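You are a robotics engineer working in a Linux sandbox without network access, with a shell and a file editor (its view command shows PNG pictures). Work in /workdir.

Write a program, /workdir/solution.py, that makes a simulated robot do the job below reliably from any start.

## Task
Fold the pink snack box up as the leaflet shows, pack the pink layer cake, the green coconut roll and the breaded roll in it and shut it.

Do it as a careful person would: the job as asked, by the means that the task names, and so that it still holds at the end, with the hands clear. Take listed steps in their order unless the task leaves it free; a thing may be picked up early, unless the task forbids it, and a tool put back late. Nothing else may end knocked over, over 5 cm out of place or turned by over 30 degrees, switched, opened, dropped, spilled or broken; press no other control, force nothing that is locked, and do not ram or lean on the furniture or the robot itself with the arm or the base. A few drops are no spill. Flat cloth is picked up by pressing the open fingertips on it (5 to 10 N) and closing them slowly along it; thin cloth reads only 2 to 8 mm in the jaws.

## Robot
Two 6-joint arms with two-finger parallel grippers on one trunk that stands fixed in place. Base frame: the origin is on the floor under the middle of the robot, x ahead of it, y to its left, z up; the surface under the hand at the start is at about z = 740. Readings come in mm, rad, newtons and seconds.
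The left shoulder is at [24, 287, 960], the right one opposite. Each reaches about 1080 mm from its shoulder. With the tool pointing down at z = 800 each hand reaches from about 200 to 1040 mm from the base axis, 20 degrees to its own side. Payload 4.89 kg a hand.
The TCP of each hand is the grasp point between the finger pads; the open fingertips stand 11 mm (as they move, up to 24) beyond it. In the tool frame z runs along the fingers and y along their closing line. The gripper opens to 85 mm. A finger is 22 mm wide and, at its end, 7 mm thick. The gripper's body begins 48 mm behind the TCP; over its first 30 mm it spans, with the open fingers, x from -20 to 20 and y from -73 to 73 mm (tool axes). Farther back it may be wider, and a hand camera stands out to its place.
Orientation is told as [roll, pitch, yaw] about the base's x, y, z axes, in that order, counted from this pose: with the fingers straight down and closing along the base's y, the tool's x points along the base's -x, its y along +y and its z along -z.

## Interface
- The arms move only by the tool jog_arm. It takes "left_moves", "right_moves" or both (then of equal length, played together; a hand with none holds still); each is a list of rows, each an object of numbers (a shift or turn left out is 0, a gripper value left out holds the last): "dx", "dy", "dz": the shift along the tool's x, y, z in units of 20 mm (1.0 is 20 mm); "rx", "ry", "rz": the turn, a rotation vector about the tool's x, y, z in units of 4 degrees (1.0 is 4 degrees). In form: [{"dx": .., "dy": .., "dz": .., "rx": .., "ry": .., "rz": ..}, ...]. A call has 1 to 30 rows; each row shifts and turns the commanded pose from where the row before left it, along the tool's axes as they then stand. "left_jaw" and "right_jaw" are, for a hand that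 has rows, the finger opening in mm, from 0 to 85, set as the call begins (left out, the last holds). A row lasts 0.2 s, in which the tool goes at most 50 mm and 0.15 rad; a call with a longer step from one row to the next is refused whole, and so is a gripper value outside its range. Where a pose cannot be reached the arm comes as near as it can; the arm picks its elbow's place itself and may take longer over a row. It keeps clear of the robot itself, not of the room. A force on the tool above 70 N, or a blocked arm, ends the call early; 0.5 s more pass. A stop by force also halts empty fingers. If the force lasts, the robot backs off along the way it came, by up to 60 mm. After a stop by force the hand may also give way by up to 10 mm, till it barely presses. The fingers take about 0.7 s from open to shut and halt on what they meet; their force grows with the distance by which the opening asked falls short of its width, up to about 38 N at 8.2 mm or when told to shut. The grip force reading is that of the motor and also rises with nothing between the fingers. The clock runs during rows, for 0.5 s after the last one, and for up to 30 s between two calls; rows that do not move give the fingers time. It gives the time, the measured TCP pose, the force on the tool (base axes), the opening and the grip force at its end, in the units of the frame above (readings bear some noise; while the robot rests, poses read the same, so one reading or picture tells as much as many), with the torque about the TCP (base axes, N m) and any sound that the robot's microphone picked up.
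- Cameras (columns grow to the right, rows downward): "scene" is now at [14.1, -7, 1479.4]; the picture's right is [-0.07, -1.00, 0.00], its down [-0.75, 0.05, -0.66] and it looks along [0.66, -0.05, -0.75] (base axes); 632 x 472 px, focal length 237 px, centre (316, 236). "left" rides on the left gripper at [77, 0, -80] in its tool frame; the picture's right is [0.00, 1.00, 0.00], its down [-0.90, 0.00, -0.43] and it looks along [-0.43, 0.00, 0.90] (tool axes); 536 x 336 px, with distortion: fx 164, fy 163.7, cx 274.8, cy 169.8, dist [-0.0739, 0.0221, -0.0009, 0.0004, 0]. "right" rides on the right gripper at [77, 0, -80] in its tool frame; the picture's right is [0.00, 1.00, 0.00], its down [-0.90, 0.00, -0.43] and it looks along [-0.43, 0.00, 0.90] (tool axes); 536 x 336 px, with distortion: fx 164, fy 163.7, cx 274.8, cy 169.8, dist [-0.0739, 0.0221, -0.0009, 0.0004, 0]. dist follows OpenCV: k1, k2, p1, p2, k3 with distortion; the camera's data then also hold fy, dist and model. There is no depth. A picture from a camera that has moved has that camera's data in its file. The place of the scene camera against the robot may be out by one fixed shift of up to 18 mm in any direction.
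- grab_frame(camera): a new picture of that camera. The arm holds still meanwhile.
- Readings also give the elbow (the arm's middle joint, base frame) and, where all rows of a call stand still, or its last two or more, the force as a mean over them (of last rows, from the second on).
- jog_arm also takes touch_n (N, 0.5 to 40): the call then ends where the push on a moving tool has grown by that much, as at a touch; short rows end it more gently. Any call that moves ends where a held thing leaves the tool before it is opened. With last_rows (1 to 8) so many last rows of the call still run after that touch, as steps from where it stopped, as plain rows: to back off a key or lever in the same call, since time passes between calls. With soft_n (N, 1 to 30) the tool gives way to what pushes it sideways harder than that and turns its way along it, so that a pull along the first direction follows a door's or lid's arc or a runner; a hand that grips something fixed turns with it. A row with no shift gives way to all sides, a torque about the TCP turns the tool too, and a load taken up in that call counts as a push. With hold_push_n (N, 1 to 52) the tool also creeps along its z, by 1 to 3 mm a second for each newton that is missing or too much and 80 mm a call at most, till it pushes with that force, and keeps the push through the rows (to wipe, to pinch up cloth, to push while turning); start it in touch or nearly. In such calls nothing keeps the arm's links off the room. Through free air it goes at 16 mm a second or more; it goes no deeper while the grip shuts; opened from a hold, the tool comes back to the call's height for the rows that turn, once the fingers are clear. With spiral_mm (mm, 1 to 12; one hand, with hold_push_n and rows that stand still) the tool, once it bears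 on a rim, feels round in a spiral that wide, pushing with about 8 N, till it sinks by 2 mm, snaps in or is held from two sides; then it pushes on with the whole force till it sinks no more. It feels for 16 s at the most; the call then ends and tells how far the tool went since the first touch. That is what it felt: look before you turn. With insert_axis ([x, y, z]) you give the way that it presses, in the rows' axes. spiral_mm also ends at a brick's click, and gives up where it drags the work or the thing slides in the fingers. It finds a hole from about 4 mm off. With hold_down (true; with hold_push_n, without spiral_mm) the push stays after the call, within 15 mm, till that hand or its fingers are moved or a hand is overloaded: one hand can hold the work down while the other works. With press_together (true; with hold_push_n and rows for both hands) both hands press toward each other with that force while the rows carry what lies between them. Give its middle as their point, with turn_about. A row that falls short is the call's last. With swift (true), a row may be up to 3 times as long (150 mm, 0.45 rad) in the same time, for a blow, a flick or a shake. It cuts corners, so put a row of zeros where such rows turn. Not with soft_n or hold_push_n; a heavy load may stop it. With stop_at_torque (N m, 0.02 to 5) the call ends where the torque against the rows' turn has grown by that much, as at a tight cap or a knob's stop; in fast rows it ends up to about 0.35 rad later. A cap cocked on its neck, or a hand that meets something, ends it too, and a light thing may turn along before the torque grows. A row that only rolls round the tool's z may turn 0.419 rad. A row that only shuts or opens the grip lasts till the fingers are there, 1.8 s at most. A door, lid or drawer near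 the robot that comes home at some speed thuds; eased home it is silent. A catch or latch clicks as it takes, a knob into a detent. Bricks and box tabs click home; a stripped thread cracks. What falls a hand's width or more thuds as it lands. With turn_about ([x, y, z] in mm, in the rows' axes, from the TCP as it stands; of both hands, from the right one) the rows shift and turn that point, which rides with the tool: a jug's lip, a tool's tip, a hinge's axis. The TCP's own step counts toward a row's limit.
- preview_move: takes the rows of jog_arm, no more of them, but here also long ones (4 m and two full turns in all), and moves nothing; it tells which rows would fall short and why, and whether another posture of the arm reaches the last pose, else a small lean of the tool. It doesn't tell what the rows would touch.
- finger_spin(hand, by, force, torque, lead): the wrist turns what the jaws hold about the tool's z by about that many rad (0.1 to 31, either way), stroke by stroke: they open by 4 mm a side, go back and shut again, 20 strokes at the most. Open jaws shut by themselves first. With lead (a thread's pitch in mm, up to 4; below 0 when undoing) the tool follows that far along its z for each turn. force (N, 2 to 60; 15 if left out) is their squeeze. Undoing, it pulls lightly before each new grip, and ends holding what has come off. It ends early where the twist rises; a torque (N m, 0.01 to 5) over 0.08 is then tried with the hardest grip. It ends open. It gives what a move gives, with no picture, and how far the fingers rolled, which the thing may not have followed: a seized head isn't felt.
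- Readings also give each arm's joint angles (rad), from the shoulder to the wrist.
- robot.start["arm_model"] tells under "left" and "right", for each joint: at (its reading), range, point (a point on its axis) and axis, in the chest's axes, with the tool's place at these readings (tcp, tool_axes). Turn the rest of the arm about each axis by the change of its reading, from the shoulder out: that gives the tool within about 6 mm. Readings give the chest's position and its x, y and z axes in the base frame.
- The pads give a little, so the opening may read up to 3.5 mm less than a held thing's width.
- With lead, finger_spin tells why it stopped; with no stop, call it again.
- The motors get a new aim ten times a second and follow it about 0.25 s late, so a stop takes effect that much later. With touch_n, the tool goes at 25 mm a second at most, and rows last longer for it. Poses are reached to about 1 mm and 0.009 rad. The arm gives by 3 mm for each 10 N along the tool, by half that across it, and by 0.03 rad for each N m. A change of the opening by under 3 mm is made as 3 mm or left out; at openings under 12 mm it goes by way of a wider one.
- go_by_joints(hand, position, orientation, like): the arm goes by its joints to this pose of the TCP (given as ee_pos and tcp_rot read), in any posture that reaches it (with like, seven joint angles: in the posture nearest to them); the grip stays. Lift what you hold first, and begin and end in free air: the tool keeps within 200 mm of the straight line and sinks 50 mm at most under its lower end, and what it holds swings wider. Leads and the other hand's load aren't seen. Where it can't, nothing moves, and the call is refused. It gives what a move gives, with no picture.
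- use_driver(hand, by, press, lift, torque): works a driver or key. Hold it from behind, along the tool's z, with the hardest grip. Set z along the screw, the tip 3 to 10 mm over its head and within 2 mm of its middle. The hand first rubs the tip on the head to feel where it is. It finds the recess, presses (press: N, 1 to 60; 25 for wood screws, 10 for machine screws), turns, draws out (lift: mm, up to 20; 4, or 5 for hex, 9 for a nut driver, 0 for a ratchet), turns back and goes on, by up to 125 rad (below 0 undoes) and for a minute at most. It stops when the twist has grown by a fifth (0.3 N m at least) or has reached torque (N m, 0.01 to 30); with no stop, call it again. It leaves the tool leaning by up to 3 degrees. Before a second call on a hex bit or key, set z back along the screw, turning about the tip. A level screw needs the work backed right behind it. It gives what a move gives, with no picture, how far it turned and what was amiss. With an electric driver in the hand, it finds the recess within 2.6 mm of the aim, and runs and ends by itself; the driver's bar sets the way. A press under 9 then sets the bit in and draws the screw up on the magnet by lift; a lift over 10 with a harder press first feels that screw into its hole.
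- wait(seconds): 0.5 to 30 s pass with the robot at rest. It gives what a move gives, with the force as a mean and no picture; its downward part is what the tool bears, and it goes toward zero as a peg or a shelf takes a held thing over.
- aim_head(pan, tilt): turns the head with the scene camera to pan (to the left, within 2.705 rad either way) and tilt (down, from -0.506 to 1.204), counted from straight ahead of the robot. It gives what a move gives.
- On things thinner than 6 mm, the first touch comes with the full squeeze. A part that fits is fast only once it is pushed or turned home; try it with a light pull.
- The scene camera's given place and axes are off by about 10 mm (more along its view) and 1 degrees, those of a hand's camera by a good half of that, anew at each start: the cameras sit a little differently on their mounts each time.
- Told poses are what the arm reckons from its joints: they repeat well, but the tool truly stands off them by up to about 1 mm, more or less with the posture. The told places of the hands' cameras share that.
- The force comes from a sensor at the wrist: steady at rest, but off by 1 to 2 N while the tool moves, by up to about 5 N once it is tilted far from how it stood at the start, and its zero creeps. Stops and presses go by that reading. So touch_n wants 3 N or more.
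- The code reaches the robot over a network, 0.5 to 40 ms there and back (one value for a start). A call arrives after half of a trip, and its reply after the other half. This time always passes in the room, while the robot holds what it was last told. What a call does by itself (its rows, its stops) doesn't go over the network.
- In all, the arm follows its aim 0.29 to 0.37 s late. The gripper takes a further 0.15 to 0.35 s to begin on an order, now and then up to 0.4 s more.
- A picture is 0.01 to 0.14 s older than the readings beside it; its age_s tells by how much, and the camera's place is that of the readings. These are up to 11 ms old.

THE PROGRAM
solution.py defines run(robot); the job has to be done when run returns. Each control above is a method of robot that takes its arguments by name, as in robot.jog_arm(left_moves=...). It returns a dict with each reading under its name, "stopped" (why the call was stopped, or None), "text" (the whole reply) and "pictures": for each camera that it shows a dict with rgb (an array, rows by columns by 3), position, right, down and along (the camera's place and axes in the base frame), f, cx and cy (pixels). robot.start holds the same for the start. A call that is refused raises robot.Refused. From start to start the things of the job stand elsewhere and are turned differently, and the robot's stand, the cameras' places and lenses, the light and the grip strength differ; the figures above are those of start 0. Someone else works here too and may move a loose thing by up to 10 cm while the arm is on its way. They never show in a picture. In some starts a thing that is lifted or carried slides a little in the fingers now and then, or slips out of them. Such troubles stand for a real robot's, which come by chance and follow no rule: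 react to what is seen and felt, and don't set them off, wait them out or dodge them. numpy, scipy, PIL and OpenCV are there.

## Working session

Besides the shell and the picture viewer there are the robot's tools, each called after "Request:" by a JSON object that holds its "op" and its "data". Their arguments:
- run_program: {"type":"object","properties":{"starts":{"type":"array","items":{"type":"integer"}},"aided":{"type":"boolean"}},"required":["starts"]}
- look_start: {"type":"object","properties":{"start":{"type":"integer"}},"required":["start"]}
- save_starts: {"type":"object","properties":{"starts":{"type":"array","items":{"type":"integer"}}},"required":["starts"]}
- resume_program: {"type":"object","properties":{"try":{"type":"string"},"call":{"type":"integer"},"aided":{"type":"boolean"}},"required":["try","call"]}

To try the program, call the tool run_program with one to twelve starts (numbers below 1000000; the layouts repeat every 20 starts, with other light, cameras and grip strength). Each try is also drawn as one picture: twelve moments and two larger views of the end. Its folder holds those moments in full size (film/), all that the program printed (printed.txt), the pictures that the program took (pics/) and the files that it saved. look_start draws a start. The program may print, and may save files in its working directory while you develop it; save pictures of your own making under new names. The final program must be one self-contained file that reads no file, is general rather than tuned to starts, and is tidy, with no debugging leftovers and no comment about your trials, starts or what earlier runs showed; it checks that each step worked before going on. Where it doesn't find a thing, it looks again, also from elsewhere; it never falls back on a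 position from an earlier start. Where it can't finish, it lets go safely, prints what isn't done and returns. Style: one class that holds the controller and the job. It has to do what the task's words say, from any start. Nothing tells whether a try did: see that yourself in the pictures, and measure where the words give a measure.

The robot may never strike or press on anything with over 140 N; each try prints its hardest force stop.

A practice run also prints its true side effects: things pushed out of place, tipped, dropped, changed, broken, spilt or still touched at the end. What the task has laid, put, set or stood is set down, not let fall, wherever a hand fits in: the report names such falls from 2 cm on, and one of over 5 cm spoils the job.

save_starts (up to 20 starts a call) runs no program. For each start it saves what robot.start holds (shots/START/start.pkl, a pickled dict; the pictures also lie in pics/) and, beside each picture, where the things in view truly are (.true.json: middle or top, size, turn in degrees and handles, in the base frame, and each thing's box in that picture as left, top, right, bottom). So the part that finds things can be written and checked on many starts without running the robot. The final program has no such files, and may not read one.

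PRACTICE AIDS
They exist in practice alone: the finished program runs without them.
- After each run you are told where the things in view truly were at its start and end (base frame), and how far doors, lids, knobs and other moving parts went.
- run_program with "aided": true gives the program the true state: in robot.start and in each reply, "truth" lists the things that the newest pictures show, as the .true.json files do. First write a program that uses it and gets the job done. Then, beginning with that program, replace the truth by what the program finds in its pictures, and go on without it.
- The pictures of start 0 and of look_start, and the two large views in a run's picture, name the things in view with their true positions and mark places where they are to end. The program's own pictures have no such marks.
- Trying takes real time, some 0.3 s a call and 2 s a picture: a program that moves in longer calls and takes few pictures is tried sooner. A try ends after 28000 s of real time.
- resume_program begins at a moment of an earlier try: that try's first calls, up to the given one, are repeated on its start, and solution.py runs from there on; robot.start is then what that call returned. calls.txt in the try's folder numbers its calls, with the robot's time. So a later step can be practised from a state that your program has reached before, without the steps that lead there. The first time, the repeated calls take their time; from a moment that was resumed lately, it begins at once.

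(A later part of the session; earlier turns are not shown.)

View /workdir/v/a.png

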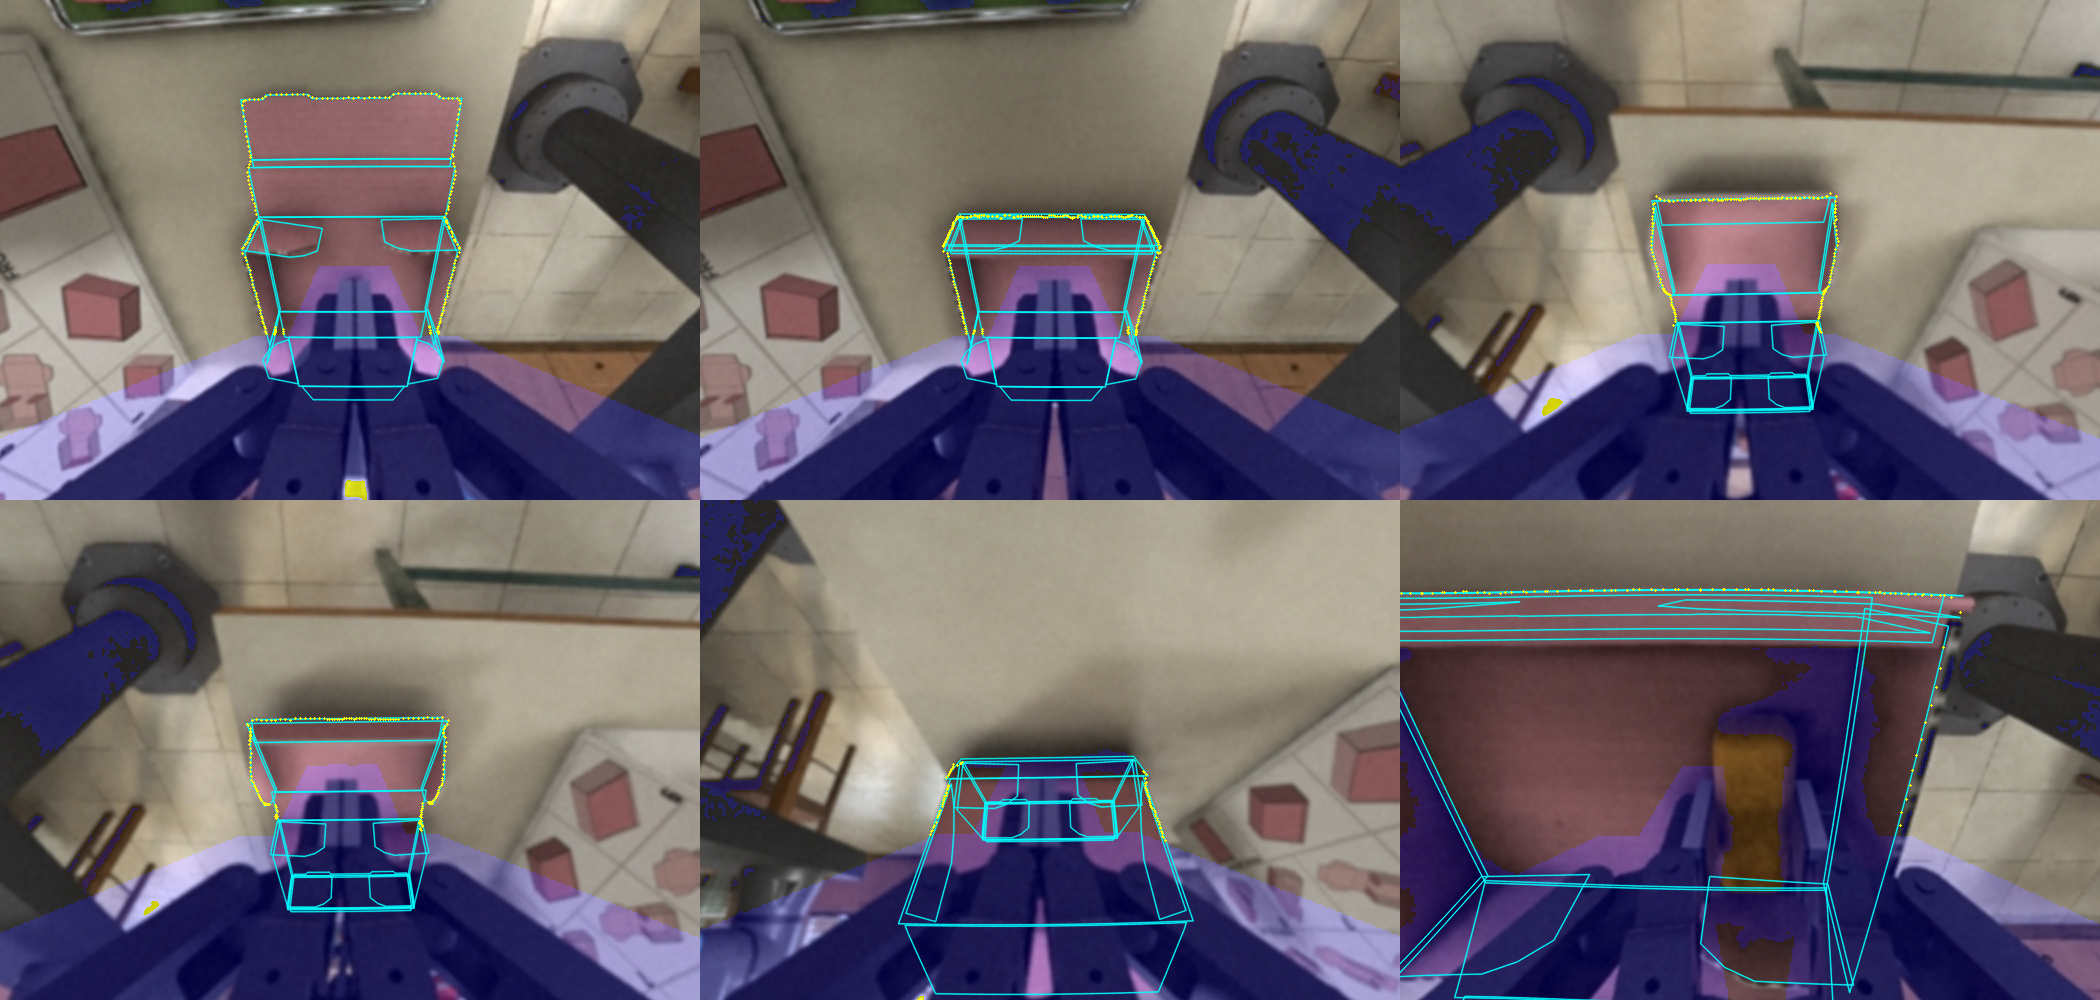

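```bash
cd /workdir/dev; ls -la; wc -l core.py; sed -n 1,420p core.py
```

```text
total 128
drwxr-xr-x 2 agent agent  4096 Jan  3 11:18 .
drwxr-xr-x 9 agent agent  4096 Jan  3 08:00 ..
-rw-r--r-- 1 agent agent  3847 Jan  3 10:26 aid.py
-rw-r--r-- 1 agent agent  3847 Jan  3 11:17 aid_old.py
-rw-r--r-- 1 agent agent 46867 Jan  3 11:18 core.py
-rw-r--r-- 1 agent agent 19262 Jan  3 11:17 core_aided.py
-rw-r--r-- 1 agent agent  2292 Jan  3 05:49 lib0.py
-rw-r--r-- 1 agent agent  5488 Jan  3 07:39 lib1.py
-rwxr-xr-x 1 agent agent   103 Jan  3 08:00 mk
-rwxr-xr-x 1 agent agent   612 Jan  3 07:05 mont
-rw-r--r-- 1 agent agent  1489 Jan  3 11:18 off.py
-rwxr-xr-x 1 agent agent   134 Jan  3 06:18 pr
-rw-r--r-- 1 agent agent  1267 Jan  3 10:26 run_a.py
-rw-r--r-- 1 agent agent  7970 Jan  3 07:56 steps.py
-rw-r--r-- 1 agent agent   648 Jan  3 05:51 vis.py
978 core.py
"""Folds the pink snack box, packs the three snacks in it and shuts it.

One hand holds the card down while the other folds it with shut fingers, far enough past square
to spring back upright. The hand cameras follow the work: a jointed model of the card is fitted
to its outline, which gives the box's place and the angles of its folds.

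Lengths are in mm and angles in degrees. The work is planned in the box frame: its origin lies on
the table under the middle of the box's floor, y points to the lid and z up.
"""
from collections import namedtuple

import cv2
import numpy as np
from scipy.optimize import least_squares
from scipy.spatial.transform import Rotation

TABLE_Z = 740.0
UP = np.array([0.0, 0.0, 1.0])

# The card: its thickness, the places of its creases and the lengths of its panels.
CARD = 3.0
SIDE_X, WALL_Y, EAR_Y, WING_X, TAB_X = 86.6, 66.6, 63.2, 82.1, 47.0
WALL, WALL_TOP, INNER_WALL, LID, FLAP = 50.0, 6.8, 48.0, 123.2, 42.5
LID_Y, FLAP_Y, RIM_Z = WALL_Y + WALL, WALL_Y + WALL + LID, WALL + CARD
SIDES = {"far": 1, "near": -1}

# Colours, as they look once a camera is balanced on the card.
CARD_RGB = np.array([148.0, 105.0, 109.0])
TABLE_HUE = np.array([0.36, 0.34, 0.30])
Snack = namedtuple("Snack", "name length width hue")
SNACKS = (
    Snack("pink layer cake", 66, 32, (0.53, 0.20, 0.27)),
    Snack("green coconut roll", 72, 30, (0.31, 0.52, 0.17)),
    Snack("breaded roll", 70, 32, (0.51, 0.34, 0.15)),
)

# The hands. Points of the shut fingertips in the tool frame: the middle, the corner on the
# camera's side (heel) and the corner opposite (toe).
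TIP = np.array([0.0, 0.0, 24.0])
HEEL = np.array([11.0, 0.0, 24.0])
TOE = np.array([-11.0, 0.0, 24.0])
FINGERS_DOWN = np.diag([-1.0, 1.0, -1.0])
ARM_STIFFNESS = 2.4  # N/mm
OUTWARD = {"left": 1, "right": -1}
OTHER = {"left": "right", "right": "left"}

Panel = namedtuple("Panel", "parent crease out outline")
View = namedtuple("View", "place axes lens rgb hue tint pink")


class Setback(Exception):
    """A step did not go as it should."""


# ---------------------------------------------------------------------- geometry


def cos_sin(angle):
    return np.cos(np.radians(angle)), np.sin(np.radians(angle))


def rotation(vector):
    return cv2.Rodrigues(np.radians(vector))[0]


def turn(axis, angle):
    return rotation(np.eye(3)["xyz".index(axis)] * angle)


def sweep(first, last, step):
    return np.linspace(first, last, int(np.ceil(np.linalg.norm(last - first) / step)) + 1)


def across(hand, lean=0.0):
    """Fingers closing along x, the camera and the lean of the wrist to the hand's own side."""
    return turn("x", -OUTWARD[hand] * lean) @ turn("z", -90 * OUTWARD[hand]) @ FINGERS_DOWN


def along(hand, lean=0.0):
    """Fingers closing along y, the camera to the robot, the wrist leaning to the hand's own side."""
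    return turn("x", -OUTWARD[hand] * lean) @ FINGERS_DOWN


def on_lid(wall, lid, radius):
    """The place on the lid's outside at a distance from its crease, for these two fold angles."""
    crease = (0, WALL_Y, CARD / 2) + turn("x", wall) @ (0, WALL, 0)
    return crease + turn("x", wall + lid) @ (0, radius, -CARD / 2)


def finger_parts(opening):
    """The corners, in the tool frame, of blocks that enclose the fingers and their links."""
    pad = opening / 2
    finger = (pad - 2, 26), (pad + 13, 26), (pad - 2, -30), (pad + 20, -30)
    link = (pad, -20), (pad + 24, -20), (0, -70), (75, -55), (75, -70)
    return [
        np.array([(x, side * y, z) for y, z in section for x in (-depth, depth)])
        for section, depth in ((finger, 13), (link, 20))
        for side in (-1, 1)
    ]


def lay_out_blank():
    """The panels of the flat blank, each after the one that it hangs on."""
    panels = {}

    def add(name, parent, crease, out, corners):
        corners = np.array([(x, y, 0.0) for x, y in corners])
        outline = np.vstack([sweep(a, b, 4)[:-1] for a, b in zip(corners, np.roll(corners, -1, axis=0))])
        out = np.array([*out, 0.0])
        panels[name] = Panel(parent, crease * out, out, outline)

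    def add_strip(name, parent, end, crease, length, half_width, taper=0.0, tab=()):
        half = [(half_width, crease)] + [(x, crease + length + y) for x, y in ((half_width - taper, 0), *tab)]
        add(name, parent, crease, (0, end), np.multiply(half + [(-x, y) for x, y in reversed(half)], (1, end)))

    add_strip("floor", None, 1, -WALL_Y, 2 * WALL_Y, SIDE_X)
    add_strip("front wall", "floor", -1, WALL_Y, WALL, SIDE_X)
    add_strip("wall top", "front wall", -1, LID_Y, WALL_TOP, WING_X)
    tab = (TAB_X + 18, 0), (TAB_X + 16, CARD), (TAB_X - 16, CARD), (TAB_X - 18, 0)
    add_strip("inner wall", "wall top", -1, LID_Y + WALL_TOP, INNER_WALL, WING_X, tab=tab)
    add_strip("back wall", "floor", 1, WALL_Y, WALL, SIDE_X)
    add_strip("lid", "back wall", 1, LID_Y, LID, WING_X)
    add_strip("flap", "lid", 1, FLAP_Y, FLAP, 78, taper=14)
    for name, side in SIDES.items():
        wall = [(SIDE_X, -EAR_Y), (SIDE_X + WALL, -EAR_Y), (SIDE_X + WALL, EAR_Y), (SIDE_X, EAR_Y)]
        add(name + " side", "floor", SIDE_X, (side, 0), np.multiply(wall, (side, 1)))
        for ear_name, end, tip in ((" front ear", -1, 122.7), (" back ear", 1, 120.8)):
            ear = [(88.5, EAR_Y), (134.8, EAR_Y), (134.8, tip - 21), (130.5, tip - 10), (122, tip), (88.5, tip)]
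            add(name + ear_name, name + " side", EAR_Y, (0, end), np.multiply(ear, (side, end)))
        wing = [(0, 121.5), (16.5, 130.5), (31, 147.5), (FLAP, 169), (FLAP, 217), (0, 233)]
        add(name + " wing", "lid", WING_X, (side, 0), np.add(wing, (WING_X, 0)) * (side, 1))
    return panels


PANELS = lay_out_blank()


def box_outlines(spot, folds, eye):
    """The outlines of the panels' faces that are turned to the eye, in the base frame."""
    frames = {None: (np.array([*spot[:2], TABLE_Z + CARD / 2]), turn("z", spot[2]))}
    outlines = []
    for name, panel in PANELS.items():
        origin, axes = frames[panel.parent]
        if folds[name]:
            fold = rotation(np.array([panel.out[1], -panel.out[0], 0]) * folds[name])
            origin, axes = origin + axes @ (panel.crease - fold @ panel.crease), axes @ fold
        frames[name] = origin, axes
        face = panel.outline + CARD / 2 * UP
        if (eye - origin) @ axes[:, 2] < 0:  # the outer face, which reaches round the crease
            on_crease = np.abs((face - panel.crease) @ panel.out)[:, None] < 0.1
            face = face - CARD * UP - on_crease * panel.out * CARD * folds[name] / 180
        outlines.append(origin + face @ axes.T)
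    return outlines


# ---------------------------------------------------------------------- pictures


def make_view(picture, balance):
    """A picture with its maps; "pink" is 1 on the card, -1 off it and 0 where it is too dark to tell."""
    rgb = cv2.GaussianBlur((picture["rgb"] * balance).astype(np.float32), (0, 0), 0.7)
    brightness = rgb.sum(axis=2) + 1
    tint = rgb @ np.float32([1.0, -2.5, 1.5])
    pink = np.clip((tint / brightness - 0.045) / 0.04, -1, 1) * np.clip((brightness - 110) / 50, 0, 1)
    axes = np.column_stack([picture["right"], picture["down"], picture["along"]])
    return View(np.array(picture["position"], float), axes, picture, rgb, rgb / brightness[..., None], tint, pink)


def remounted(view, mount):
    """The view with its camera shifted and turned on its mount."""
    return view._replace(place=view.place + view.axes @ mount[:3], axes=view.axes @ rotation(mount[3:]))


def to_pixels(view, points):
    local = (points - view.place) @ view.axes
    depth = np.maximum(local[..., 2], 1.0)
    x, y = np.clip(local[..., 0] / depth, -4, 4), np.clip(local[..., 1] / depth, -4, 4)
    k1, k2, p1, p2, k3 = view.lens["dist"]
    r2 = np.minimum(x * x + y * y, 5.0)
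    gain = 1 + r2 * (k1 + r2 * (k2 + r2 * k3))
    column = view.lens["f"] * (x * gain + 2 * p1 * x * y + p2 * (r2 + 2 * x * x)) + view.lens["cx"]
    row = view.lens["fy"] * (y * gain + 2 * p2 * x * y + p1 * (r2 + 2 * y * y)) + view.lens["cy"]
    return np.stack([column, row], axis=-1)


def sample(image, pixels):
    return cv2.remap(image, pixels.astype(np.float32), None, cv2.INTER_LINEAR)


def fill(shape, polygons):
    mask = np.zeros(shape, np.uint8)
    for polygon in polygons:
        cv2.fillPoly(mask, [np.round(polygon * 16).astype(np.int32)], 1, shift=4)
    return mask.astype(np.float32)


def stencil_mean(chart, outlines, angle, pitch):
    """For each cell of a chart, the chart's mean inside the outlines when they are turned and laid there."""
    polygons = [outline[:, :2] @ turn("z", angle)[:2, :2].T / pitch for outline in outlines]
    half = int(np.abs(np.vstack(polygons)).max()) + 2
    stencil = fill((2 * half + 1, 2 * half + 1), [polygon + half for polygon in polygons])
    return cv2.filter2D(chart, -1, stencil / stencil.sum(), borderType=cv2.BORDER_CONSTANT)


def silhouette(view, spot, folds):
    return fill(view.pink.shape, [to_pixels(view, outline) for outline in box_outlines(spot, folds, view.place)])


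def overlap(view, spot, folds):
    return float((view.pink * silhouette(view, spot, folds)).sum())


def match_edges(view, spot, folds, span):
    """Seeks the card's edge within so many pixels of each point on the model's silhouette.

    Returns the numbers of the points that found one, the pixels found and the silhouette's normals.
    """
    polygons = [to_pixels(view, outline) for outline in box_outlines(spot, folds, view.place)]
    normals = []
    for polygon in polygons:
        tangent = np.roll(polygon, -1, axis=0) - np.roll(polygon, 1, axis=0)
        winding = np.sign(cv2.contourArea(polygon.astype(np.float32), oriented=True))
        normals.append(winding * tangent[:, ::-1] * (1, -1) / (np.linalg.norm(tangent, axis=1)[:, None] + 1e-9))
    pixels, normals = np.vstack(polygons), np.vstack(normals)
    offsets = np.arange(-span - 3, span + 3.1, 0.5)
    probes = pixels[:, None] + offsets[:, None] * normals[:, None]
    tint, pink = sample(view.tint, probes), sample(view.pink, probes)
    offsets, drop = offsets[6:-6], np.maximum(tint[:, 4:-8] - tint[:, 8:-4], 0)
    edge = drop * (pink[:, :-12] > 0.4) * (pink[:, 12:] < -0.4)
    weights = drop**3 * (np.abs(offsets - offsets[edge.argmax(axis=1), None]) <= 1.5) + 1e-9
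    found = pixels + normals * (weights @ offsets / weights.sum(axis=1))[:, None]
    outermost = sample(fill(view.pink.shape, polygons), (pixels + 2.5 * normals)[None])[0] < 0.2
    chosen = np.flatnonzero(outermost & (edge.max(axis=1) > 10))
    return chosen, found[chosen], normals[chosen]


def fit_edges(views, spot, folds, loose=(), free_mount=False):
    """Fits the box's spot, its loose folds and perhaps the camera's mount to the card's edges.

    Returns these three and the number of edge points that agree with them.
    """
    guess = np.array([*spot, *[folds[name] for name in loose], *np.zeros(6 * free_mount)], float)
    leeway = np.array([1.5, 1.5, 1] + [6] * len(loose) + [6, 6, 8, 1, 1, 1] * free_mount)

    def unpack(values):
        return values[:3], {**folds, **dict(zip(loose, values[3:]))}, values[-6:] if free_mount else np.zeros(6)

    def misfit(values, matches):
        spot, folds, mount = unpack(values)
        gaps = [(values - guess) / leeway]
        for view, (chosen, found, normals) in zip(views, matches):
            points = np.vstack(box_outlines(spot, folds, view.place))[chosen]
            gaps.append(((to_pixels(remounted(view, mount), points) - found) * normals).sum(axis=1))
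        return np.concatenate(gaps)

    values = guess
    for span in (14, 8, 4, 3):
        spot, folds, mount = unpack(values)
        matches = [match_edges(remounted(view, mount), spot, folds, span) for view in views]
        result = least_squares(misfit, values, args=(matches,), loss="cauchy", f_scale=span / 5, ftol=1e-4)
        values = result.x
    return *unpack(values), int((np.abs(result.fun[len(guess) :]) < 1.2).sum())


def snack_map(view, snack):
    """How strongly each pixel shows the snack's colour."""
    way = snack.hue - TABLE_HUE
    off = view.hue - TABLE_HUE
    share = off @ way / (way @ way)
    stray = np.linalg.norm(off - share[..., None] * way, axis=2) / np.linalg.norm(way)
    return (np.clip(2 * (share - stray) - 0.7, 0, 1) * view.rgb.sum(axis=2) / 260).astype(np.float32)


class BoxPacker:
    def __init__(self, robot):
        self.robot = robot
        self.state = robot.start
        self.aims = {}  # commanded poses of the hands that press on something
        self.tare = {hand: np.zeros(3) for hand in OUTWARD}
        self.mounts = {hand: np.zeros(6) for hand in OUTWARD}
        self.balance = {hand: np.ones(3) for hand in OUTWARD}
        self.spot = np.zeros(3)  # x, y and turn of the box in the base frame
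        self.work_spot = None
        self.folds = dict.fromkeys(PANELS, 0.0)
        self.loose = ()  # the folds that are being worked on
        self.snack_places = {}  # where the snacks were last seen, in the base frame
        self.holder = None
        self.clicks = 0
        self.setbacks = 0

    @property
    def origin(self):
        return np.array([*self.spot[:2], TABLE_Z])

    @property
    def axes(self):
        return turn("z", self.spot[2])

    def to_base(self, places):
        return self.origin + np.asarray(places) @ self.axes.T

    def to_box(self, places):
        return (places - self.origin) @ self.axes

    # ------------------------------------------------------------------ moving

    def pose(self, hand, point=TIP, commanded=False):
        """Place of a tool point and orientation of the hand."""
        if commanded and hand in self.aims:
            tcp, axes = self.aims[hand]
        else:
            tcp = np.array(self.state[hand + "_ee_pos"], float)
            axes = Rotation.from_euler("xyz", self.state[hand + "_tcp_rot"]).as_matrix() @ FINGERS_DOWN
        return self.to_box(tcp + axes @ point), self.axes.T @ axes

    def force(self, hand):
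        return self.axes.T @ (np.array(self.state[hand + "_force"]) - self.tare[hand])

    def zero_force(self, hand):
        self.tare[hand] = np.array(self.state[hand + "_force"], float)

    def plan_rows(self, hand, path, point, step):
        """Rows that lead the tool point along the path of places or (place, orientation) pairs."""
        place, axes = self.pose(hand, point, commanded=True)
        rows = []
        for waypoint in path:
            goal, goal_axes = waypoint if len(waypoint) == 2 else (waypoint, axes)
            shift = np.asarray(goal, float) - place
            spin = Rotation.from_matrix(axes.T @ goal_axes).as_rotvec(degrees=True)
            count = max(1, int(np.ceil(max(np.linalg.norm(shift) / step, np.linalg.norm(spin) / 7))))
            for _ in range(count):
                turned = axes @ rotation(spin / count)
                stride = axes.T @ (shift / count + (axes - turned) @ point)
                values = [*(stride / 20), *(spin / count / 4)]
                rows.append(dict(zip(("dx", "dy", "dz", "rx", "ry", "rz"), map(float, values))))
                axes = turned
            place = place + shift
        self.aims[hand] = self.to_base(place - axes @ point), self.axes @ axes
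        return rows

    def take_reply(self, reply):
        self.state = reply
        self.clicks += sum(line.count("click") for line in reply["text"].splitlines() if line.startswith("heard"))

    def jog(self, **order):
        try:
            self.take_reply(self.robot.jog_arm(**order))
            trouble = self.state["stopped"]
        except self.robot.Refused as refusal:
            trouble = f"a move was refused: {refusal}"
        if trouble:
            self.aims.clear()
            raise Setback(trouble)

    def move(self, hand, *path, point=TIP, step=30.0, pressing=False, **options):
        """Moves one hand. A move that ends pressing keeps its commanded pose for the next one."""
        rows = self.plan_rows(hand, path, point, step)
        for first in range(0, len(rows), 30):
            self.jog(**{hand + "_moves": rows[first : first + 30]}, **options)
        if not pressing:
            del self.aims[hand]

    def shift(self, hand, by, **options):
        self.move(hand, self.pose(hand, commanded=True)[0] + by, **options)

    def wait(self, seconds):
        self.take_reply(self.robot.wait(seconds=seconds))

    def travel(self, hand, place, axes, point=TIP, jaw=0.0, height=100.0, **descent):
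        """Goes up, over and down to a place; the fingers change only once they are up."""
        here, height = self.pose(hand, point)[0], max(height, place[2])
        if here[2] < height - 3:
            self.move(hand, (*here[:2], height), point=point)
        self.move(hand, ((*place[:2], height), axes), point=point, **{hand + "_jaw": float(jaw)})
        if place[2] < height:
            self.move(hand, (place, axes), point=point, step=20, **descent)

    def stand_by(self, hand):
        self.travel(hand, (0, 290, 170) if hand == "left" else (0, -170, 130), across(hand, 12))

    def bear(self, hand, load, sideways=(0.0, 0.0, 0.0)):
        """Trims a pressing hand till it pushes down with the load and sideways as asked."""
        for _ in range(4):
            error = self.force(hand) + sideways - load * UP
            if np.linalg.norm(error) < 2.5:
                return
            self.shift(hand, np.clip(error / (1.2 * ARM_STIFFNESS), -5, 5), step=3, pressing=True)

    def press_on(self, hand, place, lean, load, point):
        """Comes down on a place with shut fingers and presses it against the table."""
        self.travel(hand, place + 4 * UP, across(hand, lean), point, touch_n=8)
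        self.zero_force(hand)
        self.move(hand, place - 0.6 * load / ARM_STIFFNESS * UP, point=point, step=3, pressing=True)
        self.bear(hand, load)

    def ease_off(self, hand):
        self.move(hand, self.pose(hand)[0], self.pose(hand)[0] + 8 * UP, step=4)

    def let_go(self):
        """Takes both hands off the work, the one that holds it last."""
        last, self.holder = self.holder or "left", None
        for hand in (OTHER[last], last):
            if hand in self.aims:
                self.ease_off(hand)
            self.stand_by(hand)

    # ------------------------------------------------------------------ looking

    def look(self, hand):
        """A new view from a hand's camera, in which nothing is concluded where fingers may be."""
        picture = self.robot.grab_frame(camera=hand)["pictures"][hand]
        view = remounted(make_view(picture, self.balance[hand]), self.mounts[hand])
        hulls = []
        for owner in OUTWARD:
            tcp, axes = self.pose(owner, np.zeros(3))
            for corners in finger_parts(self.state[owner + "_gripper_width"]):
                pixels = to_pixels(view, self.to_base(tcp + corners @ axes.T))
                hulls.append(cv2.convexHull(pixels.astype(np.float32))[:, 0])
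        return view._replace(pink=view.pink * (1 - fill(view.pink.shape, hulls)))
```

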